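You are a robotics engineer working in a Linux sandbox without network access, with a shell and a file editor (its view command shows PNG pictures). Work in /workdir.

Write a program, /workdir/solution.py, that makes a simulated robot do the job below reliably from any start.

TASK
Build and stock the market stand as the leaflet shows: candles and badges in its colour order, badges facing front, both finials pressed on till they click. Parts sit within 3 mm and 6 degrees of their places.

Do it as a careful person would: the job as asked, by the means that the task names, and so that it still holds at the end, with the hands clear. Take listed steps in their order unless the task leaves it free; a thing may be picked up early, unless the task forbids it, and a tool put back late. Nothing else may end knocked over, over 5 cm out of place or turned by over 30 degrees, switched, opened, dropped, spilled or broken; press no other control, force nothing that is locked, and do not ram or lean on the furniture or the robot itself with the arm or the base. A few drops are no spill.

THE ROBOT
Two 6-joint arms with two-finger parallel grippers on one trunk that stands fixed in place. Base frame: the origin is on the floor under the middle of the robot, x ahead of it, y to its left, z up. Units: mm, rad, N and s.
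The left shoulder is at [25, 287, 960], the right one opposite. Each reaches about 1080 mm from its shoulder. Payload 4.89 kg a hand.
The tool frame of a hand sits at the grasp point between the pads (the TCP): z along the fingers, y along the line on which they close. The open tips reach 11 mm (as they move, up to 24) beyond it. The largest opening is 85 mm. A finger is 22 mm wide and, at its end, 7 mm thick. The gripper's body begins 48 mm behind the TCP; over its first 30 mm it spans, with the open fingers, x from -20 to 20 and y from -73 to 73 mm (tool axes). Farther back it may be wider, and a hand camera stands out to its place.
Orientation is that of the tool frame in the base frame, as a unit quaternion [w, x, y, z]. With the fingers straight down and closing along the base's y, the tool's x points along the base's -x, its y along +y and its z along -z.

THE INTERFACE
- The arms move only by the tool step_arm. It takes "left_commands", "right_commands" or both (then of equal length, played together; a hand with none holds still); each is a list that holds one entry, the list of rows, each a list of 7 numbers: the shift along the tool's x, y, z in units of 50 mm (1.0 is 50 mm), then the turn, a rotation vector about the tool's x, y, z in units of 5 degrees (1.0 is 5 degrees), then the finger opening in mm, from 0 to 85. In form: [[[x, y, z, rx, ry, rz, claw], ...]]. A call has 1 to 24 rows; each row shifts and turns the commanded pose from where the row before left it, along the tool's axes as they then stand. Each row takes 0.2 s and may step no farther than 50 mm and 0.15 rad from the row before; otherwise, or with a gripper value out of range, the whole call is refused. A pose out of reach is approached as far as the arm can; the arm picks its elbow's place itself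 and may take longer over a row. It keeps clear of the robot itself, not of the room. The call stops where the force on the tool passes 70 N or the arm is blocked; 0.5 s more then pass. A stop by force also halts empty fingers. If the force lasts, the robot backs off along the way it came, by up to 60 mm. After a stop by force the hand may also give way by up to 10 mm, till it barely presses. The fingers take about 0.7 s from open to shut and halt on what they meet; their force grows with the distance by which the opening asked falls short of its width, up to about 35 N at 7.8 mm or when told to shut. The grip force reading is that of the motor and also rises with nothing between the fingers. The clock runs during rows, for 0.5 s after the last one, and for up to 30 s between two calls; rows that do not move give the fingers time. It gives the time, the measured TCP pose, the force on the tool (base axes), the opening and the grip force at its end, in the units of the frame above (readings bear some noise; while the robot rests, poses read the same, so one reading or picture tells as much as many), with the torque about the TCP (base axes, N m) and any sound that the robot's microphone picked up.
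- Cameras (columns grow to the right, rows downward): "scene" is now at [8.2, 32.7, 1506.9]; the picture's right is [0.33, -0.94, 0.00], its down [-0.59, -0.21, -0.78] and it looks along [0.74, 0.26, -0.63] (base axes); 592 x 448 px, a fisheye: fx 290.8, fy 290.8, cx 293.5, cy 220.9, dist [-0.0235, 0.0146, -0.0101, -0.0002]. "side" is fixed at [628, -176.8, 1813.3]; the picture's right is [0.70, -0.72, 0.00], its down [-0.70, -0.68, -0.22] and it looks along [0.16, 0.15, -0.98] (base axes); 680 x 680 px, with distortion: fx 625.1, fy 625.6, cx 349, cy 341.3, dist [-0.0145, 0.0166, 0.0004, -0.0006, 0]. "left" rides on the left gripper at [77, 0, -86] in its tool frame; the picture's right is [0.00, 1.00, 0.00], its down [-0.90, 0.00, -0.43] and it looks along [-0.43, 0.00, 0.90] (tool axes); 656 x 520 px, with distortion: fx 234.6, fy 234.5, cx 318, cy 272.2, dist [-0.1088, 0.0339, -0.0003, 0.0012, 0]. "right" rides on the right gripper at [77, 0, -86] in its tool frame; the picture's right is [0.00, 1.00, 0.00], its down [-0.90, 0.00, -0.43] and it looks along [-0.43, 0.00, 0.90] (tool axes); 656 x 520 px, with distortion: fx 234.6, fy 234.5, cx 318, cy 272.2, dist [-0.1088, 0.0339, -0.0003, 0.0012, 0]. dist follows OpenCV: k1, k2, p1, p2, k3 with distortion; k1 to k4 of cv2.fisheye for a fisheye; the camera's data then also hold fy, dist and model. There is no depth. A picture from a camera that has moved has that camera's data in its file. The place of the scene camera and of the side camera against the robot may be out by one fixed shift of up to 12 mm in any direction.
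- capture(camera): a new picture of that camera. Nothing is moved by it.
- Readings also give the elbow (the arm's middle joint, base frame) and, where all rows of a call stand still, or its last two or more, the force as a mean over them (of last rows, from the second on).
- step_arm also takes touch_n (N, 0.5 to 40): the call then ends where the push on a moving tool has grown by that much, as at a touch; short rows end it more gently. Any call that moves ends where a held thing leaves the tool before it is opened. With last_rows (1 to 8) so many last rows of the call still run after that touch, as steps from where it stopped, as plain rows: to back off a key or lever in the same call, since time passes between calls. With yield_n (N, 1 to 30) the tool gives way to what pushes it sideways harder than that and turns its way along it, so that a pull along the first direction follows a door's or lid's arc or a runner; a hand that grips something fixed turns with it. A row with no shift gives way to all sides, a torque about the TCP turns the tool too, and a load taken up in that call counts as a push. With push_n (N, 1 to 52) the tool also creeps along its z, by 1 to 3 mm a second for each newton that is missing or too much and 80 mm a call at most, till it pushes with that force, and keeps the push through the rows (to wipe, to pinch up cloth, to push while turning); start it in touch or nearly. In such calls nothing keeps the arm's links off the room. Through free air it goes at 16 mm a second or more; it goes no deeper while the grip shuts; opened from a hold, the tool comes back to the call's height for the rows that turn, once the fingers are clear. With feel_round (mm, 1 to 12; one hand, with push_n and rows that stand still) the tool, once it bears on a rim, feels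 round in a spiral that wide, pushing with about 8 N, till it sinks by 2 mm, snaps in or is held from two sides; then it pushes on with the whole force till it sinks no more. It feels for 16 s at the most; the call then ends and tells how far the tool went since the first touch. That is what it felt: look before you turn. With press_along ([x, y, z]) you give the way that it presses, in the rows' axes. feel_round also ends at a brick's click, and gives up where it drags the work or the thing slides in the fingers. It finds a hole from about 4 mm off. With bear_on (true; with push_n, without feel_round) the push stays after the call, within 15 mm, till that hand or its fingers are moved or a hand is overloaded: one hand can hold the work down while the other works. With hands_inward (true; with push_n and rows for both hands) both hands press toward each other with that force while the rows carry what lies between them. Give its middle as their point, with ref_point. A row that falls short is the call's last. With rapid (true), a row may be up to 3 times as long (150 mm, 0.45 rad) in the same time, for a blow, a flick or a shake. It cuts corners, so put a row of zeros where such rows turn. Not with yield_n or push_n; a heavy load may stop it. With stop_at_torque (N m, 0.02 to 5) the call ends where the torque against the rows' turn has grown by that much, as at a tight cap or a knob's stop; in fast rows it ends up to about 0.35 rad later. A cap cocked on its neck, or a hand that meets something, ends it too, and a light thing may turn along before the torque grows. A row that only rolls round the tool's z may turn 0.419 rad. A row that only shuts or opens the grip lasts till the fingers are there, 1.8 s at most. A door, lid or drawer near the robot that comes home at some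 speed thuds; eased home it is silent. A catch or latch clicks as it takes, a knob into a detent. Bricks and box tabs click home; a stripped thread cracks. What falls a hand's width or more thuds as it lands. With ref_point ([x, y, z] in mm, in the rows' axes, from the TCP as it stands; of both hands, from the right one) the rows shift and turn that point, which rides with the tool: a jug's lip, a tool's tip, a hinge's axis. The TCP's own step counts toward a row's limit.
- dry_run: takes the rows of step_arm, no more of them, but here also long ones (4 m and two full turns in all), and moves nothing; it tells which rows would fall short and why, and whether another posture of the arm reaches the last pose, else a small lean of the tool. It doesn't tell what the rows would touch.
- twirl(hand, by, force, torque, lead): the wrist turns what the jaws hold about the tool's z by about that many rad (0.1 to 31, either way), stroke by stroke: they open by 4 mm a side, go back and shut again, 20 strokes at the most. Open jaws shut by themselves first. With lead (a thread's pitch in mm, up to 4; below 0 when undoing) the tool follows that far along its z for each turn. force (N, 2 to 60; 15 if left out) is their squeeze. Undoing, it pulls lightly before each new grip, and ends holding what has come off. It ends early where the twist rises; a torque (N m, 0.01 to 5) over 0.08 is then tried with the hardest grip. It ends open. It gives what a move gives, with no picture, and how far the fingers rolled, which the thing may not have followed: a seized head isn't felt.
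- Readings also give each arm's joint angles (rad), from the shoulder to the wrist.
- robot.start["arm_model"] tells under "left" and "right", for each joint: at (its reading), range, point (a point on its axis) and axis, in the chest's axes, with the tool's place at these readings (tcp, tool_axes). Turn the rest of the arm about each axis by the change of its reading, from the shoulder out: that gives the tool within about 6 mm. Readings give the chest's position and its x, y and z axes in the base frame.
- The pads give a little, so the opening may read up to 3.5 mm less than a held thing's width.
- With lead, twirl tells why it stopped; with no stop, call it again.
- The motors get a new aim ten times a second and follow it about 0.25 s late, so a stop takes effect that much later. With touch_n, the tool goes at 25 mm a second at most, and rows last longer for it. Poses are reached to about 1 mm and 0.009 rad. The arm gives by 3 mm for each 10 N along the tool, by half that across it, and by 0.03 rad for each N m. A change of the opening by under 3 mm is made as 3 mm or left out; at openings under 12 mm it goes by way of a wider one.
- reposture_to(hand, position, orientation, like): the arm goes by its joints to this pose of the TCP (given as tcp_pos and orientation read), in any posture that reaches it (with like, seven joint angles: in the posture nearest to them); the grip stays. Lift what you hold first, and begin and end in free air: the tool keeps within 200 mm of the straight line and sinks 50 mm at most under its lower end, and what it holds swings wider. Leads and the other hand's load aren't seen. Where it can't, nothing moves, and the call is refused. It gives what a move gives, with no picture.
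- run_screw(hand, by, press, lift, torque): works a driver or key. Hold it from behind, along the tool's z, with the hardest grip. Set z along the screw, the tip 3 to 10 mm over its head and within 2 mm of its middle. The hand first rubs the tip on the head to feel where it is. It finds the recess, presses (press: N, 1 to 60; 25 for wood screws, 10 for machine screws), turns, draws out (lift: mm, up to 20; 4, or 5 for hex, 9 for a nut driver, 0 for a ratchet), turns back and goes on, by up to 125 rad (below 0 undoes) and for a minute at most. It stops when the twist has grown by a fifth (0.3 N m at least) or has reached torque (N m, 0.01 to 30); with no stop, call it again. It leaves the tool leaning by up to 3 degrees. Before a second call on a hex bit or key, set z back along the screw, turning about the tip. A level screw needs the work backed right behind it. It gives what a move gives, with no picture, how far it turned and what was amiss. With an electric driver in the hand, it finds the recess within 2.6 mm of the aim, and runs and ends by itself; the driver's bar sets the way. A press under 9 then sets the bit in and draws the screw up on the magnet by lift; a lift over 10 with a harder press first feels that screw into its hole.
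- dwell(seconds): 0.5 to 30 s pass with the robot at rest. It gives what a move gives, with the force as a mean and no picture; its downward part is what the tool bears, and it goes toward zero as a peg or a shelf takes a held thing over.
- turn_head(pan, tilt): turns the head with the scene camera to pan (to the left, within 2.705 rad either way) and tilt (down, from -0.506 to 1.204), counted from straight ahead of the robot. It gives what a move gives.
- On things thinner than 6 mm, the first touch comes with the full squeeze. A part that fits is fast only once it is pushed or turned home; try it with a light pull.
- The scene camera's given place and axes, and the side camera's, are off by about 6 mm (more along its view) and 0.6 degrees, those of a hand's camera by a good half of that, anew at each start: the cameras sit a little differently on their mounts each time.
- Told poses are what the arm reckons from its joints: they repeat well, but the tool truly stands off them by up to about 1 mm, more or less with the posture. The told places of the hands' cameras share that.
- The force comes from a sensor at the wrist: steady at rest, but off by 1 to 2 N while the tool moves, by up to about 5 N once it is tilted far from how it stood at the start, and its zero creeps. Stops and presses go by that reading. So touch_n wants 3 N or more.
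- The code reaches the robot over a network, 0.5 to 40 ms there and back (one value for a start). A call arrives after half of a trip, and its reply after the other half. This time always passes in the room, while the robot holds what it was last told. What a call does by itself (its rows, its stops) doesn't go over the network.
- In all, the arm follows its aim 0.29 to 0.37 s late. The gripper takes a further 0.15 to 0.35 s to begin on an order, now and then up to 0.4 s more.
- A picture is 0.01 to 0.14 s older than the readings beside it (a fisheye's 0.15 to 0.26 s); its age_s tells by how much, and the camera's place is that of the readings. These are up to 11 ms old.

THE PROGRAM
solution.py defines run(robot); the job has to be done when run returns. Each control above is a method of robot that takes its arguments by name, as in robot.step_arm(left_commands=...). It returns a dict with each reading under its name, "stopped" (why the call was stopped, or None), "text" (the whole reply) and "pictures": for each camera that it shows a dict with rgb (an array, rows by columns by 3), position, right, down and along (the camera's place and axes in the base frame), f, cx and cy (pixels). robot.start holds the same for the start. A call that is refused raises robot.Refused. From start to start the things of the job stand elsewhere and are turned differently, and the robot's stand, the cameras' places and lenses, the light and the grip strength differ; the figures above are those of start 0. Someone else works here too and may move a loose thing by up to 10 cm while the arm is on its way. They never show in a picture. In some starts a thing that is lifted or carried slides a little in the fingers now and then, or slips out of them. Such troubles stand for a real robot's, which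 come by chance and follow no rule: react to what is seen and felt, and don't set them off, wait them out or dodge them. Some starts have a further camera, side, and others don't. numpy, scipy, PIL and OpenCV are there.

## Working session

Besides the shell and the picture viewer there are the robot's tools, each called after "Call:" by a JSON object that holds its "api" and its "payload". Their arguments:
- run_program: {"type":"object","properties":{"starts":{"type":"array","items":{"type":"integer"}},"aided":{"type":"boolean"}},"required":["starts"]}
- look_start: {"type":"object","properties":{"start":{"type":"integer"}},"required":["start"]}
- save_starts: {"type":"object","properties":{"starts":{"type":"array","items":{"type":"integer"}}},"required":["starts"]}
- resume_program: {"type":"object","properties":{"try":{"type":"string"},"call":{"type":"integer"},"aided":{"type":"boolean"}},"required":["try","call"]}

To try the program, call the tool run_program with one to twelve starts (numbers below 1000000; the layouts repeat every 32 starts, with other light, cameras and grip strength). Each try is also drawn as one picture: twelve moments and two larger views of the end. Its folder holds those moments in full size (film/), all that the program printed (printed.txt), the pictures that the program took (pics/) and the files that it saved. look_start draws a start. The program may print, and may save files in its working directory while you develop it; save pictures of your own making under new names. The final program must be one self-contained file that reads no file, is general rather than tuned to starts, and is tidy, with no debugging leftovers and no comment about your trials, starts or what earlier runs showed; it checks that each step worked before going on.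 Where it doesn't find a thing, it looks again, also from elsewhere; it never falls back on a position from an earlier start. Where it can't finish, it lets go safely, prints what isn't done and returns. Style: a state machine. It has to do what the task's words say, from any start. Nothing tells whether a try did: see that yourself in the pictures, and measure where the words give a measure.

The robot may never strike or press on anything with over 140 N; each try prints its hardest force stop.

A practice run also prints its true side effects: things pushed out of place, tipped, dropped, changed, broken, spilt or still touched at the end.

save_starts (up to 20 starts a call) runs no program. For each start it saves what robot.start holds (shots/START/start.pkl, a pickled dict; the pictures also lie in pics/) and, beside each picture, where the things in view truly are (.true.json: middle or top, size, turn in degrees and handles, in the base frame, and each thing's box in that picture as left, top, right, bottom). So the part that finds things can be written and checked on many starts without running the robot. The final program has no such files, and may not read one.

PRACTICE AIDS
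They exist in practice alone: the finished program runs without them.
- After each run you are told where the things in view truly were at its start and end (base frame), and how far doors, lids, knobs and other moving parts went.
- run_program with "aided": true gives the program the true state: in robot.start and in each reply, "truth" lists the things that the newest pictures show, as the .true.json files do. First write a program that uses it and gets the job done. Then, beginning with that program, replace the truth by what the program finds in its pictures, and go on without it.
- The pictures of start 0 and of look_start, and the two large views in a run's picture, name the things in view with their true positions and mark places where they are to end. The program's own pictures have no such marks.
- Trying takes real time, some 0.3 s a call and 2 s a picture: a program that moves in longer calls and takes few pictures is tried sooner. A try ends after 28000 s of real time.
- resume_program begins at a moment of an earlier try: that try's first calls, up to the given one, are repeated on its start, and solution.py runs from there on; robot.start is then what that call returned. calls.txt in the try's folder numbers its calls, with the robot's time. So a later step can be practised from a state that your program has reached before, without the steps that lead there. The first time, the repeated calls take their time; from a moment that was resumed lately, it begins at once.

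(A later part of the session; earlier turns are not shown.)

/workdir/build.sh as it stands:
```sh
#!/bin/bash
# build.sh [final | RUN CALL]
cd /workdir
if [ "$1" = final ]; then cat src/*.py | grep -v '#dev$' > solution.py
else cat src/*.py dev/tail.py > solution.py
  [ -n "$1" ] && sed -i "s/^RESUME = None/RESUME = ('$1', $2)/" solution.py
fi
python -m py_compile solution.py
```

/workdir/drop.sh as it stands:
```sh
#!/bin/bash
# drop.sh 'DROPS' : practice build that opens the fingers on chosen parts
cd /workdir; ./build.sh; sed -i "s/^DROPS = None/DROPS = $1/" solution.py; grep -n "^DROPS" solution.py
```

Call:
{"api": "run_program", "payload": {"starts": [249,250,251,252,253,254,255,256,257,258,259,260]}}

```text
start 249: the program ran to its end; ended at 868 s after 599 calls; force stops 0; side effects: none; picture: runs/048_start249/film.png
truly, at the start (base frame, mm): stall stand base middle [739.0, 122.0, 750.0], turned 142.0 degrees; stepped side middle [900.0, -240.0, 794.0], turned -90.0 degrees; stepped side middle [900.0, -295.0, 794.0], turned -90.0 degrees; badge shelf middle [800.0, 390.0, 762.0], turned 0.0 degrees; candle shelf middle [800.0, 480.0, 762.0], turned 0.0 degrees; badge card middle [707.0, -176.0, 772.0], turned -90.0 degrees; badge card middle [707.0, -292.0, 772.0], turned -90.0 degrees; badge card middle [707.0, -118.0, 772.0], turned -90.0 degrees; badge card middle [707.0, -234.0, 772.0], turned -90.0 degrees; stall candle middle [775.0, -234.0, 786.0], turned -90.0 degrees; stall candle middle [775.0, -118.0, 786.0], turned -90.0 degrees; stall candle middle [775.0, -292.0, 786.0], turned -90.0 degrees; stall candle middle [775.0, -176.0, 786.0], turned -90.0 degrees; sign post middle [945.0, -115.0, 809.0], turned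 -90.0 degrees; sign post middle [945.0, -175.0, 809.0], turned -90.0 degrees; stall sign middle [800.0, 315.0, 774.0], turned 0.0 degrees
truly, at the end (base frame, mm): stall stand base middle [736.0, 103.0, 750.0], turned -98.0 degrees; stepped side middle [719.0, -21.0, 798.0], turned -98.0 degrees; stepped side middle [755.0, 227.0, 798.0], turned -99.0 degrees; badge shelf middle [767.0, 99.0, 838.0], turned -98.0 degrees; candle shelf middle [708.0, 108.0, 802.0], turned -98.0 degrees; badge card middle [773.0, 165.0, 863.0], turned -98.0 degrees; badge card middle [767.0, 121.0, 863.0], turned -98.0 degrees; badge card middle [760.0, 77.0, 863.0], turned -98.0 degrees; badge card middle [754.0, 33.0, 863.0], turned -98.0 degrees; stall candle middle [719.0, 187.0, 802.0], turned -84.0 degrees; stall candle middle [711.0, 134.0, 803.0], turned -84.0 degrees; stall candle middle [703.0, 81.0, 803.0], turned -68.0 degrees; stall candle middle [695.0, 28.0, 803.0], turned -84.0 degrees; sign post middle [753.0, -1.0, 896.0], turned -53.0 degrees; sign post middle [782.0, 197.0, 896.0], turned -54.0 degrees; stall sign middle [767.0, 98.0, 932.0], turned -99.0 degrees
The leaflet shows the badges blue, orange, purple, green and the candles yellow, purple, green, red.
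The stand is built and stocked.

start 250: the program ran to its end; ended at 871 s after 621 calls; force stops 0; side effects: none; picture: runs/048_start250/film.png
truly, at the start (base frame, mm): stall stand base middle [891.0, 50.0, 750.0], turned -172.0 degrees; stepped side middle [984.0, -299.0, 794.0], turned -91.0 degrees; stepped side middle [982.0, -354.0, 794.0], turned -91.0 degrees; badge shelf middle [905.0, 337.0, 762.0], turned 3.0 degrees; candle shelf middle [900.0, 427.0, 762.0], turned 3.0 degrees; badge card middle [793.0, -231.0, 772.0], turned -91.0 degrees; badge card middle [790.0, -346.0, 772.0], turned -91.0 degrees; badge card middle [794.0, -173.0, 772.0], turned -91.0 degrees; badge card middle [791.0, -288.0, 772.0], turned -91.0 degrees; stall candle middle [859.0, -290.0, 786.0], turned -91.0 degrees; stall candle middle [862.0, -174.0, 786.0], turned -91.0 degrees; stall candle middle [858.0, -348.0, 786.0], turned -91.0 degrees; stall candle middle [860.0, -232.0, 786.0], turned -91.0 degrees; sign post middle [1032.0, -175.0, 809.0], turned -91.0 degrees; sign post middle [1030.0, -235.0, 809.0], turned -91.0 degrees; stall sign middle [859.0, 233.0, 772.0], turned -174.0 degrees
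truly, at the end (base frame, mm): stall stand base middle [771.0, 29.0, 750.0], turned -94.0 degrees; stepped side middle [780.0, 154.0, 798.0], turned -94.0 degrees; stepped side middle [764.0, -95.0, 798.0], turned -94.0 degrees; badge shelf middle [802.0, 27.0, 838.0], turned -94.0 degrees; candle shelf middle [743.0, 31.0, 802.0], turned -94.0 degrees; badge card middle [802.0, 93.0, 863.0], turned -94.0 degrees; badge card middle [799.0, 49.0, 863.0], turned -94.0 degrees; badge card middle [797.0, 6.0, 863.0], turned -94.0 degrees; badge card middle [794.0, -39.0, 863.0], turned -94.0 degrees; stall candle middle [747.0, 113.0, 803.0], turned -79.0 degrees; stall candle middle [743.0, 58.0, 803.0], turned -79.0 degrees; stall candle middle [740.0, 4.0, 803.0], turned -79.0 degrees; stall candle middle [736.0, -50.0, 803.0], turned -78.0 degrees; sign post middle [796.0, -73.0, 896.0], turned -79.0 degrees; sign post middle [808.0, 126.0, 896.0], turned -49.0 degrees; stall sign middle [803.0, 27.0, 932.0], turned 86.0 degrees
The leaflet shows the badges blue, orange, purple, green and the candles yellow, purple, green, red.
The stand is built and stocked.

start 251: the program ran to its end; ended at 906 s after 652 calls; force stops 0; side effects: none; picture: runs/048_start251/film.png
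truly, at the start (base frame, mm): stall stand base middle [800.0, 54.0, 750.0], turned 172.0 degrees; stepped side middle [908.0, -244.0, 794.0], turned -90.0 degrees; stepped side middle [907.0, -299.0, 794.0], turned -90.0 degrees; badge shelf middle [756.0, 352.0, 762.0], turned 20.0 degrees; candle shelf middle [825.0, 459.0, 762.0], turned -164.0 degrees; badge card middle [715.0, -180.0, 772.0], turned -90.0 degrees; badge card middle [715.0, -296.0, 772.0], turned -90.0 degrees; badge card middle [715.0, -122.0, 772.0], turned -90.0 degrees; badge card middle [715.0, -238.0, 772.0], turned -90.0 degrees; stall candle middle [783.0, -238.0, 786.0], turned -90.0 degrees; stall candle middle [783.0, -122.0, 786.0], turned -90.0 degrees; stall candle middle [782.0, -296.0, 786.0], turned -90.0 degrees; stall candle middle [783.0, -180.0, 786.0], turned -90.0 degrees; sign post middle [953.0, -119.0, 809.0], turned -90.0 degrees; sign post middle [953.0, -179.0, 809.0], turned -90.0 degrees; stall sign middle [781.0, 282.0, 774.0], turned 20.0 degrees
truly, at the end (base frame, mm): stall stand base middle [740.0, 73.0, 750.0], turned 142.0 degrees; stepped side middle [641.0, 148.0, 798.0], turned 142.0 degrees; stepped side middle [838.0, -5.0, 798.0], turned 142.0 degrees; badge shelf middle [721.0, 48.0, 838.0], turned -38.0 degrees; candle shelf middle [757.0, 95.0, 802.0], turned 142.0 degrees; badge card middle [776.0, 11.0, 863.0], turned 142.0 degrees; badge card middle [741.0, 38.0, 863.0], turned 142.0 degrees; badge card middle [706.0, 65.0, 863.0], turned 142.0 degrees; badge card middle [671.0, 92.0, 863.0], turned 142.0 degrees; stall candle middle [821.0, 45.0, 802.0], turned -38.0 degrees; stall candle middle [779.0, 78.0, 802.0], turned -38.0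 degrees; stall candle middle [736.0, 111.0, 802.0], turned -38.0 degrees; stall candle middle [693.0, 144.0, 802.0], turned -53.0 degrees; sign post middle [642.0, 109.0, 896.0], turned -83.0 degrees; sign post middle [800.0, -13.0, 896.0], turned -143.0 degrees; stall sign middle [721.0, 48.0, 932.0], turned -38.0 degrees
The leaflet shows the badges blue, orange, purple, green and the candles yellow, purple, green, red.
cream sign: the part does not go in
The stand is built and stocked.

start 252: the program ran to its end; ended at 886 s after 594 calls; force stops 0; side effects: none; picture: runs/048_start252/film.png
truly, at the start (base frame, mm): stall stand base middle [873.0, 49.0, 750.0], turned 105.0 degrees; stepped side middle [950.0, -290.0, 794.0], turned -90.0 degrees; stepped side middle [950.0, -345.0, 794.0], turned -90.0 degrees; badge shelf middle [850.0, 340.0, 762.0], turned 0.0 degrees; candle shelf middle [881.0, 420.0, 762.0], turned -178.0 degrees; badge card middle [757.0, -226.0, 772.0], turned -90.0 degrees; badge card middle [757.0, -342.0, 772.0], turned -90.0 degrees; badge card middle [757.0, -168.0, 772.0], turned -90.0 degrees; badge card middle [757.0, -284.0, 772.0], turned -90.0 degrees; stall candle middle [825.0, -284.0, 786.0], turned -90.0 degrees; stall candle middle [825.0, -168.0, 786.0], turned -90.0 degrees; stall candle middle [825.0, -342.0, 786.0], turned -90.0 degrees; stall candle middle [825.0, -226.0, 786.0], turned -90.0 degrees; sign post middle [995.0, -165.0, 809.0], turned -90.0 degrees; sign post middle [995.0, -225.0, 809.0], turned -90.0 degrees; stall sign middle [850.0, 265.0, 774.0], turned 0.0 degrees
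truly, at the end (base frame, mm): stall stand base middle [726.0, 30.0, 750.0], turned 86.0 degrees; stepped side middle [717.0, -94.0, 798.0], turned 86.0 degrees; stepped side middle [732.0, 156.0, 798.0], turned 86.0 degrees; badge shelf middle [695.0, 33.0, 838.0], turned -94.0 degrees; candle shelf middle [754.0, 29.0, 802.0], turned 86.0 degrees; badge card middle [694.0, -34.0, 863.0], turned 86.0 degrees; badge card middle [697.0, 11.0, 863.0], turned 86.0 degrees; badge card middle [700.0, 55.0, 863.0], turned 86.0 degrees; badge card middle [703.0, 99.0, 863.0], turned 86.0 degrees; stall candle middle [748.0, -52.0, 802.0], turned -94.0 degrees; stall candle middle [752.0, 1.0, 802.0], turned -94.0 degrees; stall candle middle [755.0, 55.0, 802.0], turned -94.0 degrees; stall candle middle [758.0, 109.0, 802.0], turned -94.0 degrees; sign post middle [701.0, 132.0, 896.0], turned -33.0 degrees; sign post middle [688.0, -67.0, 896.0], turned -82.0 degrees; stall sign middle [695.0, 33.0, 932.0], turned -94.0 degrees
The leaflet shows the badges blue, orange, purple, green and the candles yellow, purple, green, red.
The stand is built and stocked.

start 253: the program ran to its end; ended at 883 s after 615 calls; force stops 0; side effects: none; picture: runs/048_start253/film.png
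truly, at the start (base frame, mm): stall stand base middle [818.0, 34.0, 750.0], turned 176.0 degrees; stepped side middle [951.0, -352.0, 794.0], turned -93.0 degrees; stepped side middle [948.0, -407.0, 794.0], turned -93.0 degrees; badge shelf middle [850.0, 290.0, 762.0], turned 0.0 degrees; candle shelf middle [850.0, 380.0, 762.0], turned 0.0 degrees; badge card middle [763.0, -277.0, 772.0], turned -93.0 degrees; badge card middle [756.0, -393.0, 772.0], turned -93.0 degrees; badge card middle [766.0, -219.0, 772.0], turned -93.0 degrees; badge card middle [759.0, -335.0, 772.0], turned -93.0 degrees; stall candle middle [827.0, -339.0, 786.0], turned -93.0 degrees; stall candle middle [833.0, -223.0, 786.0], turned -93.0 degrees; stall candle middle [824.0, -397.0, 786.0], turned -93.0 degrees; stall candle middle [830.0, -281.0, 786.0], turned -93.0 degrees; sign post middle [1003.0, -229.0, 809.0], turned -93.0 degrees; sign post middle [1000.0, -289.0, 809.0], turned -93.0 degrees; stall sign middle [850.0, 215.0, 774.0], turned 0.0 degrees
truly, at the end (base frame, mm): stall stand base middle [760.0, -7.0, 750.0], turned -97.0 degrees; stepped side middle [777.0, 116.0, 798.0], turned -97.0 degrees; stepped side middle [745.0, -132.0, 798.0], turned -97.0 degrees; badge shelf middle [791.0, -11.0, 838.0], turned -97.0 degrees; candle shelf middle [732.0, -4.0, 802.0], turned -97.0 degrees; badge card middle [795.0, 54.0, 863.0], turned -97.0 degrees; badge card middle [790.0, 10.0, 863.0], turned -97.0 degrees; badge card middle [784.0, -33.0, 863.0], turned -97.0 degrees; badge card middle [779.0, -77.0, 863.0], turned -97.0 degrees; stall candle middle [741.0, 77.0, 803.0], turned -82.0 degrees; stall candle middle [734.0, 23.0, 803.0], turned -82.0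 degrees; stall candle middle [728.0, -30.0, 803.0], turned -75.0 degrees; stall candle middle [720.0, -84.0, 803.0], turned -82.0 degrees; sign post middle [779.0, -110.0, 896.0], turned -82.0 degrees; sign post middle [803.0, 88.0, 896.0], turned -52.0 degrees; stall sign middle [790.0, -11.0, 932.0], turned -97.0 degrees
The leaflet shows the badges blue, orange, purple, green and the candles yellow, purple, green, red.
The stand is built and stocked.

start 254: the program ran to its end; ended at 883 s after 601 calls; force stops 0; side effects: none; picture: runs/048_start254/film.png
truly, at the start (base frame, mm): stall stand base middle [797.0, 118.0, 750.0], turned 37.0 degrees; stepped side middle [881.0, -254.0, 794.0], turned -93.0 degrees; stepped side middle [878.0, -308.0, 794.0], turned -93.0 degrees; badge shelf middle [800.0, 390.0, 762.0], turned 0.0 degrees; candle shelf middle [800.0, 480.0, 762.0], turned 0.0 degrees; badge card middle [691.0, -180.0, 772.0], turned -93.0 degrees; badge card middle [686.0, -296.0, 772.0], turned -93.0 degrees; badge card middle [694.0, -123.0, 772.0], turned -93.0 degrees; badge card middle [689.0, -238.0, 772.0], turned -93.0 degrees; stall candle middle [756.0, -242.0, 786.0], turned -93.0 degrees; stall candle middle [762.0, -126.0, 786.0], turned -93.0 degrees; stall candle middle [753.0, -300.0, 786.0], turned -93.0 degrees; stall candle middle [759.0, -184.0, 786.0], turned -93.0 degrees; sign post middle [932.0, -131.0, 809.0], turned -93.0 degrees; sign post middle [929.0, -191.0, 809.0], turned -93.0 degrees; stall sign middle [800.0, 315.0, 774.0], turned 0.0 degrees
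truly, at the end (base frame, mm): stall stand base middle [735.0, 30.0, 750.0], turned -3.0 degrees; stepped side middle [860.0, 25.0, 798.0], turned -3.0 degrees; stepped side middle [611.0, 38.0, 798.0], turned -3.0 degrees; badge shelf middle [737.0, 61.0, 838.0], turned -3.0 degrees; candle shelf middle [734.0, 2.0, 802.0], turned -3.0 degrees; badge card middle [670.0, 61.0, 863.0], turned -3.0 degrees; badge card middle [714.0, 60.0, 863.0], turned -3.0 degrees; badge card middle [758.0, 56.0, 863.0], turned -3.0 degrees; badge card middle [802.0, 54.0, 863.0], turned -3.0 degrees; stall candle middle [653.0, 5.0, 802.0], turned -18.0 degrees; stall candle middle [708.0, 3.0, 803.0], turned -3.0 degrees; stall candle middle [762.0, 0.0, 803.0], turned -3.0 degrees; stall candle middle [816.0, -3.0, 803.0], turned -33.0 degrees; sign post middle [836.0, 56.0, 896.0], turned -79.0 degrees; sign post middle [637.0, 67.0, 896.0], turned -93.0 degrees; stall sign middle [737.0, 61.0, 932.0], turned -3.0 degrees
The leaflet shows the badges blue, orange, purple, green and the candles yellow, purple, green, red.
The stand is built and stocked.

start 255: the program ran to its end; ended at 920 s after 629 calls; force stops 0; side effects: none; picture: runs/048_start255/film.png
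truly, at the start (base frame, mm): stall stand base middle [739.0, 56.0, 750.0], turned -139.0 degrees; stepped side middle [900.0, -290.0, 794.0], turned -90.0 degrees; stepped side middle [900.0, -345.0, 794.0], turned -90.0 degrees; badge shelf middle [796.0, 331.0, 762.0], turned -1.0 degrees; candle shelf middle [798.0, 421.0, 762.0], turned -1.0 degrees; badge card middle [707.0, -226.0, 772.0], turned -90.0 degrees; badge card middle [707.0, -342.0, 772.0], turned -90.0 degrees; badge card middle [707.0, -168.0, 772.0], turned -90.0 degrees; badge card middle [707.0, -284.0, 772.0], turned -90.0 degrees; stall candle middle [775.0, -284.0, 786.0], turned -90.0 degrees; stall candle middle [775.0, -168.0, 786.0], turned -90.0 degrees; stall candle middle [775.0, -342.0, 786.0], turned -90.0 degrees; stall candle middle [775.0, -226.0, 786.0], turned -90.0 degrees; sign post middle [945.0, -165.0, 809.0], turned -90.0 degrees; sign post middle [945.0, -225.0, 809.0], turned -90.0 degrees; stall sign middle [794.0, 256.0, 774.0], turned -1.0 degrees
truly, at the end (base frame, mm): stall stand base middle [699.0, 55.0, 750.0], turned -100.0 degrees; stepped side middle [721.0, 178.0, 798.0], turned -100.0 degrees; stepped side middle [678.0, -68.0, 798.0], turned -100.0 degrees; badge shelf middle [729.0, 49.0, 838.0], turned -100.0 degrees; candle shelf middle [671.0, 60.0, 802.0], turned -100.0 degrees; badge card middle [736.0, 115.0, 863.0], turned -100.0 degrees; badge card middle [729.0, 72.0, 863.0], turned -100.0 degrees; badge card middle [721.0, 28.0, 863.0], turned -100.0 degrees; badge card middle [714.0, -16.0, 863.0], turned -100.0 degrees; stall candle middle [684.0, 141.0, 803.0], turned -85.0 degrees; stall candle middle [674.0, 87.0, 803.0], turned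 -85.0 degrees; stall candle middle [665.0, 33.0, 803.0], turned -70.0 degrees; stall candle middle [656.0, -19.0, 803.0], turned -85.0 degrees; sign post middle [712.0, -49.0, 896.0], turned -55.0 degrees; sign post middle [746.0, 148.0, 896.0], turned -55.0 degrees; stall sign middle [729.0, 49.0, 932.0], turned -100.0 degrees
The leaflet shows the badges blue, orange, purple, green and the candles yellow, purple, green, red.
red finial: the finial is not where it was
The stand is built and stocked.

start 256: the program ran to its end; ended at 900 s after 612 calls; force stops 0; side effects: none; picture: runs/048_start256/film.png
truly, at the start (base frame, mm): stall stand base middle [777.0, -14.0, 750.0], turned 99.0 degrees; stepped side middle [950.0, -340.0, 794.0], turned -90.0 degrees; stepped side middle [950.0, -395.0, 794.0], turned -90.0 degrees; badge shelf middle [847.0, 276.0, 762.0], turned -1.0 degrees; candle shelf middle [849.0, 366.0, 762.0], turned -1.0 degrees; badge card middle [757.0, -276.0, 772.0], turned -90.0 degrees; badge card middle [757.0, -392.0, 772.0], turned -90.0 degrees; badge card middle [757.0, -218.0, 772.0], turned -90.0 degrees; badge card middle [757.0, -334.0, 772.0], turned -90.0 degrees; stall candle middle [825.0, -334.0, 786.0], turned -90.0 degrees; stall candle middle [825.0, -218.0, 786.0], turned -90.0 degrees; stall candle middle [825.0, -392.0, 786.0], turned -90.0 degrees; stall candle middle [825.0, -276.0, 786.0], turned -90.0 degrees; sign post middle [995.0, -215.0, 809.0], turned -90.0 degrees; sign post middle [995.0, -275.0, 809.0], turned -90.0 degrees; stall sign middle [846.0, 201.0, 774.0], turned -1.0 degrees
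truly, at the end (base frame, mm): stall stand base middle [732.0, -15.0, 750.0], turned 85.0 degrees; stepped side middle [719.0, -139.0, 798.0], turned 85.0 degrees; stepped side middle [742.0, 110.0, 798.0], turned 85.0 degrees; badge shelf middle [701.0, -11.0, 838.0], turned -95.0 degrees; candle shelf middle [760.0, -17.0, 802.0], turned -95.0 degrees; badge card middle [699.0, -78.0, 863.0], turned 85.0 degrees; badge card middle [703.0, -34.0, 863.0], turned 85.0 degrees; badge card middle [707.0, 11.0, 863.0], turned 85.0 degrees; badge card middle [711.0, 54.0, 863.0], turned 85.0 degrees; stall candle middle [752.0, -98.0, 802.0], turned -95.0 degrees; stall candle middle [757.0, -44.0, 802.0], turned -95.0 degrees; stall candle middle [761.0, 10.0, 802.0], turned -80.0 degrees; stall candle middle [767.0, 63.0, 802.0], turned -104.0 degrees; sign post middle [710.0, 88.0, 896.0], turned -36.0 degrees; sign post middle [692.0, -111.0, 896.0], turned -78.0 degrees; stall sign middle [701.0, -12.0, 932.0], turned -95.0 degrees
The leaflet shows the badges blue, orange, purple, green and the candles yellow, purple, green, red.
The stand is built and stocked.

start 257: the program ran to its end; ended at 889 s after 615 calls; force stops 0; side effects: none; picture: runs/048_start257/film.png
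truly, at the start (base frame, mm): stall stand base middle [717.0, -5.0, 750.0], turned 88.0 degrees; stepped side middle [887.0, -343.0, 794.0], turned -90.0 degrees; stepped side middle [887.0, -398.0, 794.0], turned -90.0 degrees; badge shelf middle [755.0, 275.0, 762.0], turned 175.0 degrees; candle shelf middle [707.0, 382.0, 762.0], turned -6.0 degrees; badge card middle [695.0, -277.0, 772.0], turned -90.0 degrees; badge card middle [694.0, -393.0, 772.0], turned -90.0 degrees; badge card middle [696.0, -219.0, 772.0], turned -90.0 degrees; badge card middle [695.0, -335.0, 772.0], turned -90.0 degrees; stall candle middle [762.0, -336.0, 786.0], turned -90.0 degrees; stall candle middle [763.0, -220.0, 786.0], turned -90.0 degrees; stall candle middle [762.0, -394.0, 786.0], turned -90.0 degrees; stall candle middle [763.0, -278.0, 786.0], turned -90.0 degrees; sign post middle [933.0, -218.0, 809.0], turned -90.0 degrees; sign post middle [933.0, -278.0, 809.0], turned -90.0 degrees; stall sign middle [683.0, 201.0, 771.0], turned -179.0 degrees
truly, at the end (base frame, mm): stall stand base middle [718.0, -6.0, 750.0], turned 89.0 degrees; stepped side middle [713.0, -131.0, 798.0], turned 88.0 degrees; stepped side middle [720.0, 119.0, 798.0], turned 89.0 degrees; badge shelf middle [687.0, -5.0, 838.0], turned 89.0 degrees; candle shelf middle [746.0, -7.0, 802.0], turned -91.0 degrees; badge card middle [689.0, -72.0, 863.0], turned 89.0 degrees; badge card middle [690.0, -28.0, 863.0], turned 89.0 degrees; badge card middle [691.0, 17.0, 863.0], turned 89.0 degrees; badge card middle [693.0, 61.0, 863.0], turned 89.0 degrees; stall candle middle [744.0, -88.0, 802.0], turned -91.0 degrees; stall candle middle [745.0, -34.0, 802.0], turned -91.0 degrees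; stall candle middle [746.0, 20.0, 802.0], turned -76.0 degrees; stall candle middle [747.0, 73.0, 802.0], turned -92.0 degrees; sign post middle [690.0, 94.0, 896.0], turned -16.0 degrees; sign post middle [685.0, -105.0, 896.0], turned -61.0 degrees; stall sign middle [687.0, -5.0, 932.0], turned 88.0 degrees
The leaflet shows the badges blue, orange, purple, green and the candles yellow, purple, green, red.
The stand is built and stocked.

start 258: the program ran to its end; ended at 859 s after 607 calls; force stops 0; side effects: none; picture: runs/048_start258/film.png
truly, at the start (base frame, mm): stall stand base middle [725.0, 0.0, 750.0], turned 67.0 degrees; stepped side middle [911.0, -349.0, 794.0], turned -90.0 degrees; stepped side middle [911.0, -404.0, 794.0], turned -90.0 degrees; badge shelf middle [792.0, 272.0, 762.0], turned 177.0 degrees; candle shelf middle [875.0, 373.0, 761.0], turned -179.0 degrees; badge card middle [718.0, -284.0, 772.0], turned -90.0 degrees; badge card middle [718.0, -400.0, 772.0], turned -90.0 degrees; badge card middle [719.0, -226.0, 772.0], turned -90.0 degrees; badge card middle [718.0, -342.0, 772.0], turned -90.0 degrees; stall candle middle [786.0, -343.0, 786.0], turned -90.0 degrees; stall candle middle [786.0, -227.0, 786.0], turned -90.0 degrees; stall candle middle [786.0, -401.0, 786.0], turned -90.0 degrees; stall candle middle [786.0, -285.0, 786.0], turned -90.0 degrees; sign post middle [956.0, -224.0, 809.0], turned -90.0 degrees; sign post middle [956.0, -284.0, 809.0], turned -90.0 degrees; stall sign middle [759.0, 210.0, 771.0], turned 179.0 degrees
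truly, at the end (base frame, mm): stall stand base middle [725.0, 0.0, 750.0], turned 67.0 degrees; stepped side middle [675.0, -115.0, 798.0], turned 67.0 degrees; stepped side middle [772.0, 116.0, 798.0], turned 67.0 degrees; badge shelf middle [696.0, 12.0, 838.0], turned -113.0 degrees; candle shelf middle [750.0, -11.0, 802.0], turned -113.0 degrees; badge card middle [674.0, -50.0, 863.0], turned 67.0 degrees; badge card middle [691.0, -10.0, 863.0], turned 67.0 degrees; badge card middle [708.0, 31.0, 863.0], turned 67.0 degrees; badge card middle [725.0, 71.0, 863.0], turned 67.0 degrees; stall candle middle [719.0, -85.0, 803.0], turned -113.0 degrees; stall candle middle [740.0, -36.0, 802.0], turned -107.0 degrees; stall candle middle [760.0, 14.0, 802.0], turned -98.0 degrees; stall candle middle [781.0, 63.0, 802.0], turned -113.0 degrees; sign post middle [735.0, 104.0, 896.0], turned -35.0 degrees; sign post middle [657.0, -80.0, 896.0], turned -82.0 degrees; stall sign middle [696.0, 12.0, 932.0], turned -113.0 degrees
The leaflet shows the badges blue, orange, purple, green and the candles yellow, purple, green, red.
The stand is built and stocked.

start 259: the program ran to its end; ended at 854 s after 586 calls; force stops 0; side effects: none; picture: runs/048_start259/film.png
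truly, at the start (base frame, mm): stall stand base middle [796.0, 59.0, 750.0], turned 43.0 degrees; stepped side middle [891.0, -303.0, 794.0], turned -94.0 degrees; stepped side middle [887.0, -358.0, 794.0], turned -94.0 degrees; badge shelf middle [803.0, 334.0, 762.0], turned 0.0 degrees; candle shelf middle [877.0, 423.0, 761.0], turned 179.0 degrees; badge card middle [703.0, -225.0, 772.0], turned -94.0 degrees; badge card middle [695.0, -341.0, 772.0], turned -94.0 degrees; badge card middle [708.0, -168.0, 772.0], turned -94.0 degrees; badge card middle [699.0, -283.0, 772.0], turned -94.0 degrees; stall candle middle [767.0, -288.0, 786.0], turned -94.0 degrees; stall candle middle [775.0, -172.0, 786.0], turned -94.0 degrees; stall candle middle [763.0, -346.0, 786.0], turned -94.0 degrees; stall candle middle [771.0, -230.0, 786.0], turned -94.0 degrees; sign post middle [945.0, -182.0, 809.0], turned -94.0 degrees; sign post middle [941.0, -242.0, 809.0], turned -94.0 degrees; stall sign middle [804.0, 259.0, 774.0], turned 0.0 degrees
truly, at the end (base frame, mm): stall stand base middle [761.0, 48.0, 750.0], turned -32.0 degrees; stepped side middle [867.0, -19.0, 798.0], turned -32.0 degrees; stepped side middle [656.0, 116.0, 798.0], turned -32.0 degrees; badge shelf middle [778.0, 74.0, 838.0], turned -33.0 degrees; candle shelf middle [746.0, 24.0, 802.0], turned 148.0 degrees; badge card middle [721.0, 108.0, 863.0], turned -33.0 degrees; badge card middle [758.0, 82.0, 863.0], turned -33.0 degrees; badge card middle [794.0, 59.0, 863.0], turned -33.0 degrees; badge card middle [832.0, 36.0, 863.0], turned -33.0 degrees; stall candle middle [677.0, 67.0, 803.0], turned -63.0 degrees; stall candle middle [723.0, 38.0, 803.0], turned -32.0 degrees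; stall candle middle [769.0, 9.0, 803.0], turned -37.0 degrees; stall candle middle [814.0, -21.0, 803.0], turned -47.0 degrees; sign post middle [862.0, 20.0, 896.0], turned -107.0 degrees; sign post middle [694.0, 128.0, 896.0], turned -107.0 degrees; stall sign middle [778.0, 74.0, 932.0], turned -32.0 degrees
The leaflet shows the badges blue, orange, purple, green and the candles yellow, purple, green, red.
The stand is built and stocked.

start 260: the program ran to its end; ended at 891 s after 649 calls; force stops 0; side effects: none; picture: runs/048_start260/film.png
truly, at the start (base frame, mm): stall stand base middle [810.0, -5.0, 750.0], turned 22.0 degrees; stepped side middle [941.0, -346.0, 794.0], turned -89.0 degrees; stepped side middle [942.0, -401.0, 794.0], turned -89.0 degrees; badge shelf middle [903.0, 295.0, 762.0], turned 4.0 degrees; candle shelf middle [846.0, 379.0, 762.0], turned 1.0 degrees; badge card middle [748.0, -284.0, 772.0], turned -89.0 degrees; badge card middle [749.0, -400.0, 772.0], turned -89.0 degrees; badge card middle [747.0, -226.0, 772.0], turned -89.0 degrees; badge card middle [748.0, -342.0, 772.0], turned -89.0 degrees; stall candle middle [816.0, -341.0, 786.0], turned -89.0 degrees; stall candle middle [815.0, -225.0, 786.0], turned -89.0 degrees; stall candle middle [817.0, -399.0, 786.0], turned -89.0 degrees; stall candle middle [815.0, -283.0, 786.0], turned -89.0 degrees; sign post middle [985.0, -220.0, 809.0], turned -89.0 degrees; sign post middle [985.0, -280.0, 809.0], turned -89.0 degrees; stall sign middle [735.0, 213.0, 772.0], turned -7.0 degrees
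truly, at the end (base frame, mm): stall stand base middle [796.0, -5.0, 750.0], turned -75.0 degrees; stepped side middle [764.0, 116.0, 798.0], turned -75.0 degrees; stepped side middle [830.0, -125.0, 798.0], turned -75.0 degrees; badge shelf middle [826.0, 3.0, 838.0], turned -75.0 degrees; candle shelf middle [769.0, -13.0, 802.0], turned -75.0 degrees; badge card middle [805.0, 65.0, 863.0], turned -75.0 degrees; badge card middle [817.0, 23.0, 863.0], turned -75.0 degrees; badge card middle [828.0, -20.0, 863.0], turned -75.0 degrees; badge card middle [840.0, -62.0, 863.0], turned -75.0 degrees; stall candle middle [746.0, 65.0, 802.0], turned -60.0 degrees; stall candle middle [761.0, 14.0, 803.0], turned -75.0 degrees; stall candle middle [775.0, -38.0, 803.0], turned -60.0 degrees; stall candle middle [789.0, -91.0, 803.0], turned -75.0 degrees; sign post middle [853.0, -93.0, 896.0], turned -135.0 degrees; sign post middle [800.0, 99.0, 896.0], turned -45.0 degrees; stall sign middle [827.0, 3.0, 932.0], turned -75.0 degrees
The leaflet shows the badges blue, orange, purple, green and the candles yellow, purple, green, red.
cream sign: the part does not go in
The stand is built and stocked.
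```

```bash
cd /workdir; cat dev/chk.py; head -c 700 dev/end041.txt; ls runs/048_start249 runs/048_start249/film; ls runs/048_start249/pics | tail -5
```

```text
import numpy as np,sys
# rows: start; base x y yaw; then 15 parts x y z yaw
NOM={'side':[(-125,0),(125,0)],'teal':[(0,30)],'pink':[(0,-30)],'post':[(-100,30),(100,30)],'sign':[(0,30)]}
order=['side','side','teal','pink']+['badge']*4+['candle']*4+['post','post','sign']
Z=dict(side=798,teal=838,pink=802,badge=863,candle=802.5,post=896.5,sign=932)
allv={}
for line in sys.stdin:
    if not line.strip(): continue
    f=line.split(';'); bx,by,yaw0=map(float,f[1].split())
    res=[]
    for yaw in yaw0+np.linspace(-.5,.5,11):
        a=np.radians(yaw); R=np.array([[np.cos(a),np.sin(a)],[-np.sin(a),np.cos(a)]])
        ds=[];wa=0
        for i,(k,t) in enumerate(zip(order,f[2:])):
            x,y,z,w=map(float,t.split()); p=R@(x-bx,y-by)-(0,1)
            c=NOM.get(k) or ([(-66+44*(i-4),28)] if k=='badge' else [(-81+54*(i-8),-30)])
            ds.append(min(([*(p-q),z-Z[k]] for q in c),key=np.linalg.norm))
            if k in('side','badge'): wa=max(wa,abs((w-yaw0+180)%360-180))
            elif k in('teal','pink','sign'): wa=max(wa,abs((w-yaw0+90)%180-90))
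        ds=np.array(ds); res.append(((ds[:2]**2).sum(),ds,wa))
    _,ds,wa=min(res,key=lambda r:r[0]); n=np.linalg.norm(ds,axis=1)
    for k,d in zip(order,ds): allv.setdefault(k,[]).append(d)
    print(f[0],'worst %.1f mm (%s)'%(n.max(),order[n.argmax()]),wa,'deg')
for k,v in allv.items(): print(k,np.mean(v,0).round(2),np.std(v,0).round(2))
232;734 -19 -94;745 106 798 -94;726 -144 798 -94;766 -22 838 -94;706 -17 802 -94;767 44 863 -94;764 0 863 -94;760 -44 863 -94;757 -88 863 -94;711 63 803 0;707 9 803 0;703 -44 803 0;699 -97 803 0;759 -121 896 0;773 78 896 0;766 -21 932 86
233;763 54 -97;780 178 798 -97;749 -71 798 -97;794 49 838 -97;735 58 802 -97;799 116 863 -97;793 71 863 -97;788 28 863 -97;782 -16 863 -97;744 138 803 0;738 85 802 0;730 30 803 0;724 -23 803 0;782 -50 896 0;807 149 896 0;795 50 932 -97
234;748 8 -1;623 10 798 -1;873 8 798 -1;748 39 838 -1;748 -20 802 179;682 36 863 -1;726 36 863 -1;770 35 863 -1;814 35 863 -1;667 -20 803 0;721 -21 803 0;775 -21 803 0;830 -22 803 0;848 38 896 0;648 41 896 0;748 39 932 -1
235;runs/048_start249:
calls.txt
film
film.png
pics
printed.txt
solution.py

runs/048_start249/film:
00_0s.png
01_38s.png
02_82s.png
03_122s.png
04_169s.png
05_215s.png
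06_301s.png
07_371s.png
08_510s.png
09_702s.png
10_780s.png
11_868s.png
643_left.png
645_left.json
645_left.png
647_left.json
647_left.png
```

```bash
cd /workdir && cat > dev/end048.txt <<'E'
249;736 103 -98;719 -21 798 -98;755 227 798 -99;767 99 838 -98;708 108 802 -98;773 165 863 -98;767 121 863 -98;760 77 863 -98;754 33 863 -98;719 187 802 0;711 134 803 0;703 81 803 0;695 28 803 0;753 -1 896 0;782 197 896 0;767 98 932 -99
250;771 29 -94;780 154 798 -94;764 -95 798 -94;802 27 838 -94;743 31 802 -94;802 93 863 -94;799 49 863 -94;797 6 863 -94;794 -39 863 -94;747 113 803 0;743 58 803 0;740 4 803 0;736 -50 803 0;796 -73 896 0;808 126 896 0;803 27 932 86
251;740 73 142;641 148 798 142;838 -5 798 142;721 48 838 -38;757 95 802 142;776 11 863 142;741 38 863 142;706 65 863 142;671 92 863 142;821 45 802 0;779 78 802 0;736 111 802 0;693 144 802 0;642 109 896 0;800 -13 896 0;721 48 932 -38
252;726 30 86;717 -94 798 86;732 156 798 86;695 33 838 -94;754 29 802 86;694 -34 863 86;697 11 863 86;700 55 863 86;703 99 863 86;748 -52 802 0;752 1 802 0;755 55 802 0;758 109 802 0;701 132 896 0;688 -67 896 0;695 33 932 -94
253;760 -7 -97;777 116 798 -97;745 -132 798 -97;791 -11 838 -97;732 -4 802 -97;795 54 863 -97;790 10 863 -97;784 -33 863 -97;779 -77 863 -97;741 77 803 0;734 23 803 0;728 -30 803 0;720 -84 803 0;779 -110 896 0;803 88 896 0;790 -11 932 -97
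254;735 30 -3;860 25 798 -3;611 38 798 -3;737 61 838 -3;734 2 802 -3;670 61 863 -3;714 60 863 -3;758 56 863 -3;802 54 863 -3;653 5 802 0;708 3 803 0;762 0 803 0;816 -3 803 0;836 56 896 0;637 67 896 0;737 61 932 -3
255;699 55 -100;721 178 798 -100;678 -68 798 -100;729 49 838 -100;671 60 802 -100;736 115 863 -100;729 72 863 -100;721 28 863 -100;714 -16 863 -100;684 141 803 0;674 87 803 0;665 33 803 0;656 -19 803 0;712 -49 896 0;746 148 896 0;729 49 932 -100
256;732 -15 85;719 -139 798 85;742 110 798 85;701 -11 838 -95;760 -17 802 -95;699 -78 863 85;703 -34 863 85;707 11 863 85;711 54 863 85;752 -98 802 0;757 -44 802 0;761 10 802 0;767 63 802 0;710 88 896 0;692 -111 896 0;701 -12 932 -95
257;718 -6 89;713 -131 798 88;720 119 798 89;687 -5 838 89;746 -7 802 -91;689 -72 863 89;690 -28 863 89;691 17 863 89;693 61 863 89;744 -88 802 0;745 -34 802 0;746 20 802 0;747 73 802 0;690 94 896 0;685 -105 896 0;687 -5 932 88
258;725 0 67;675 -115 798 67;772 116 798 67;696 12 838 -113;750 -11 802 -113;674 -50 863 67;691 -10 863 67;708 31 863 67;725 71 863 67;719 -85 803 0;740 -36 802 0;760 14 802 0;781 63 802 0;735 104 896 0;657 -80 896 0;696 12 932 -113
259;761 48 -32;867 -19 798 -32;656 116 798 -32;778 74 838 -33;746 24 802 148;721 108 863 -33;758 82 863 -33;794 59 863 -33;832 36 863 -33;677 67 803 0;723 38 803 0;769 9 803 0;814 -21 803 0;862 20 896 0;694 128 896 0;778 74 932 -32
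260;796 -5 -75;764 116 798 -75;830 -125 798 -75;826 3 838 -75;769 -13 802 -75;805 65 863 -75;817 23 863 -75;828 -20 863 -75;840 -62 863 -75;746 65 802 0;761 14 803 0;775 -38 803 0;789 -91 803 0;853 -93 896 0;800 99 896 0;827 3 932 -75
E
python dev/chk.py < dev/end048.txt
python - <<'E'
import glob,cv2,numpy as np
ims=[]
for s in range(249,261):
    f=sorted(glob.glob(f'/workdir/runs/048_start{s}/pics/*.png'))
    im=cv2.imread(f[-3]); im=cv2.resize(im[60:460,60:600],(540,400))
    cv2.putText(im,str(s),(5,25),0,.8,(0,0,255),2); ims.append(im)
cv2.imwrite('/workdir/v/a.png',np.vstack([np.hstack(ims[i:i+3]) for i in range(0,12,3)]))
E
```

```text
249 worst 1.5 mm (badge) 1.0 deg
250 worst 2.4 mm (badge) 0 deg
251 worst 2.1 mm (badge) 0 deg
252 worst 2.3 mm (badge) 0 deg
253 worst 2.4 mm (badge) 0 deg
254 worst 1.9 mm (badge) 0 deg
255 worst 2.9 mm (badge) 0 deg
256 worst 2.5 mm (candle) 0 deg
257 worst 2.5 mm (candle) 1.0 deg
258 worst 2.3 mm (candle) 0 deg
259 worst 2.3 mm (badge) 1.0 deg
260 worst 2.3 mm (badge) 0 deg
side [0.08 0.21 0.  ] [0.5  0.38 0.  ]
teal [0.26 0.12 0.  ] [0.5  0.21 0.  ]
pink [0.11 0.94 0.  ] [0.49 0.29 0.  ]
badge [ 0.3  -1.64  0.  ] [0.65 0.54 0.  ]
candle [-0.04  0.48  0.04] [0.66 1.03 0.5 ]
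post [ 0.17  0.25 -0.5 ] [0.42 0.54 0.  ]
sign [0.28 0.21 0.  ] [0.38 0.49 0.  ]
```

View /workdir/v/a.png

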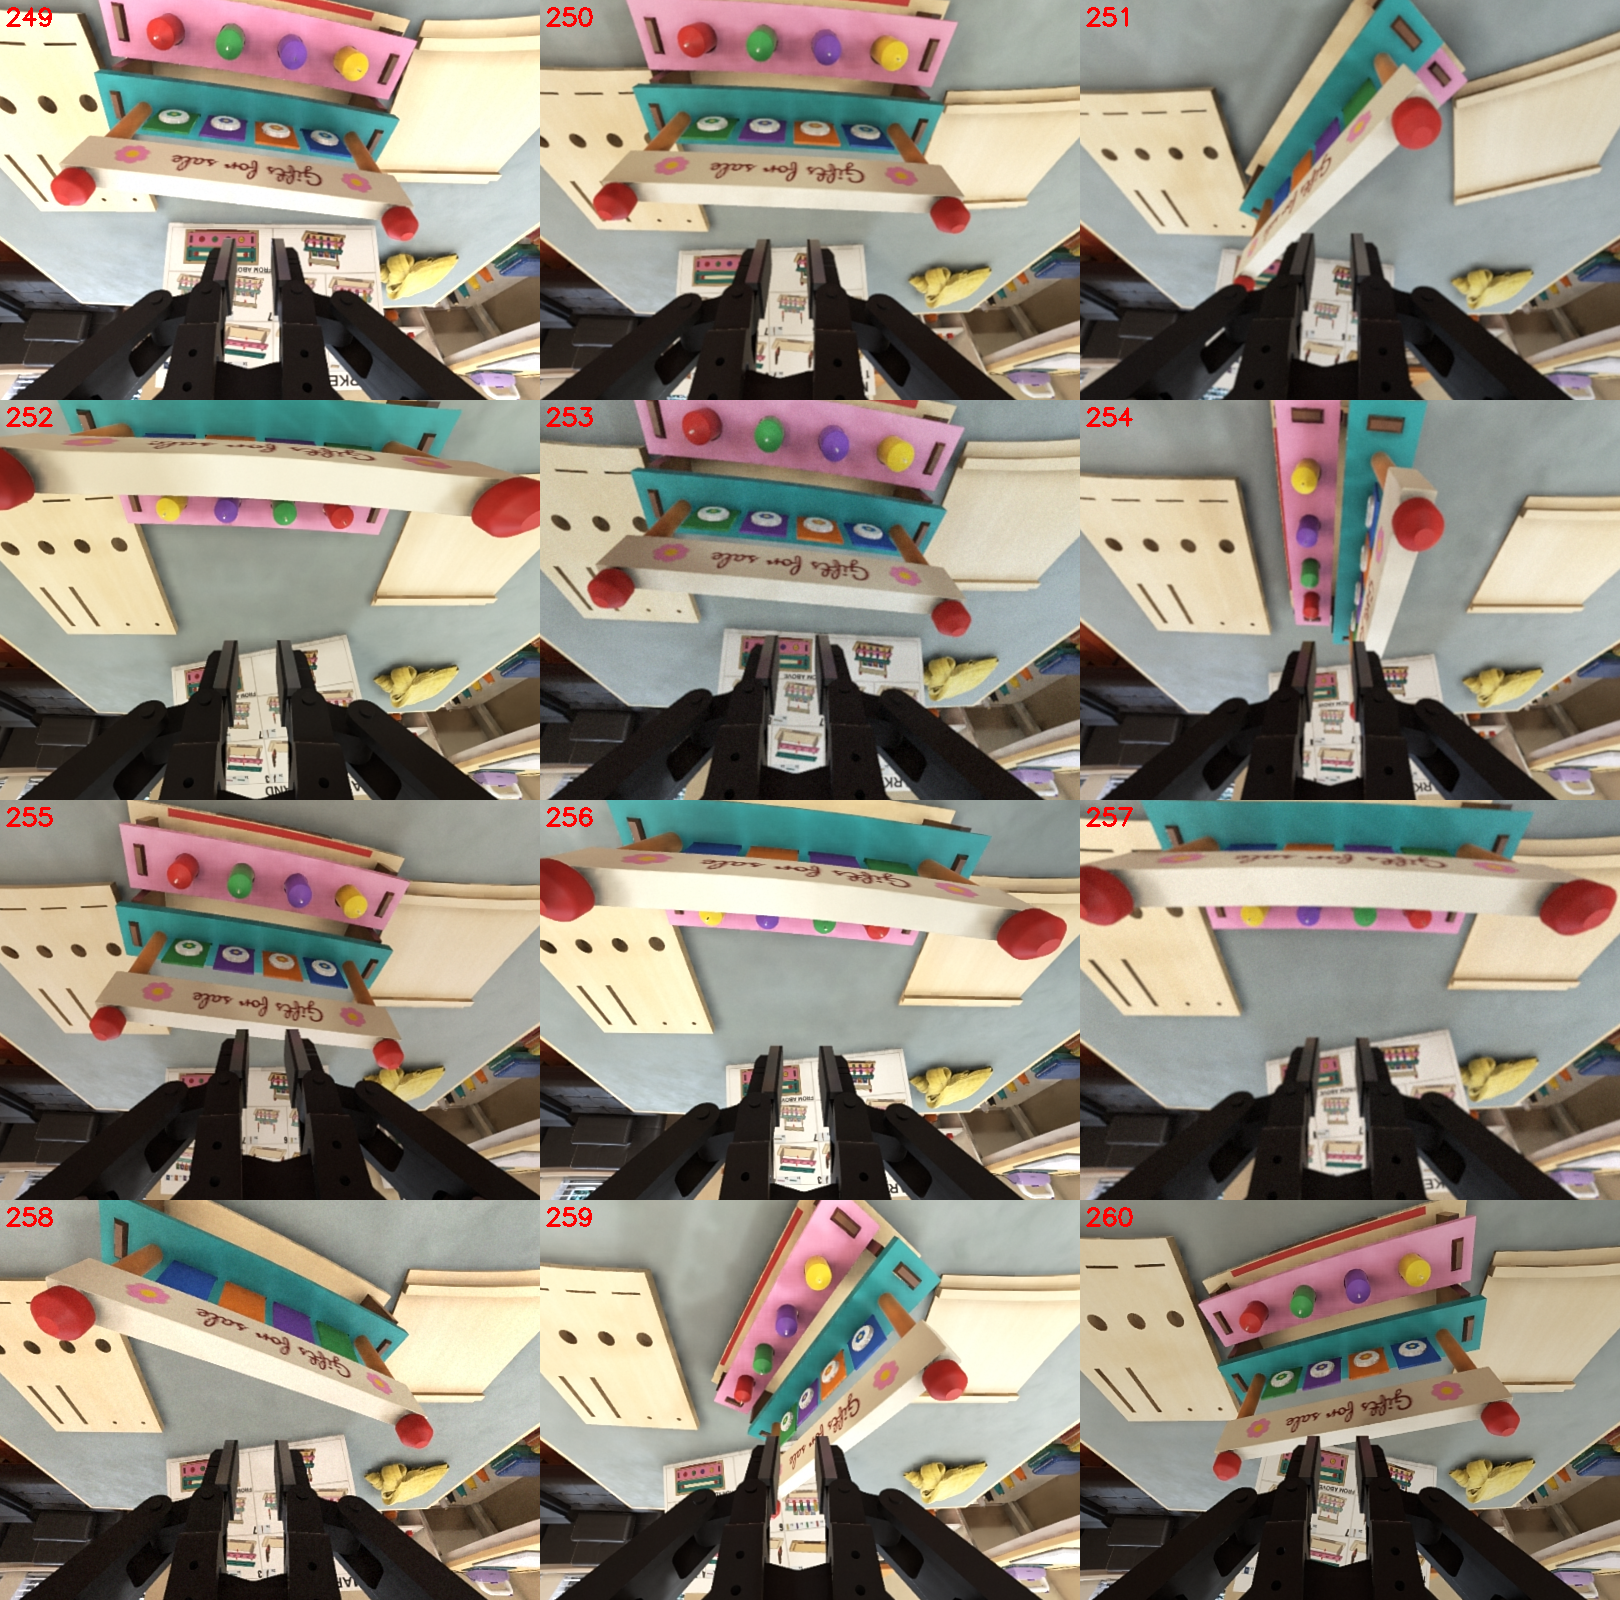

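```bash
cd /workdir && ./drop.sh '([[4,5,6,7],[14]], 17, [])'
```

```text
2669:DROPS = ([[4,5,6,7],[14]], 17, [])
```

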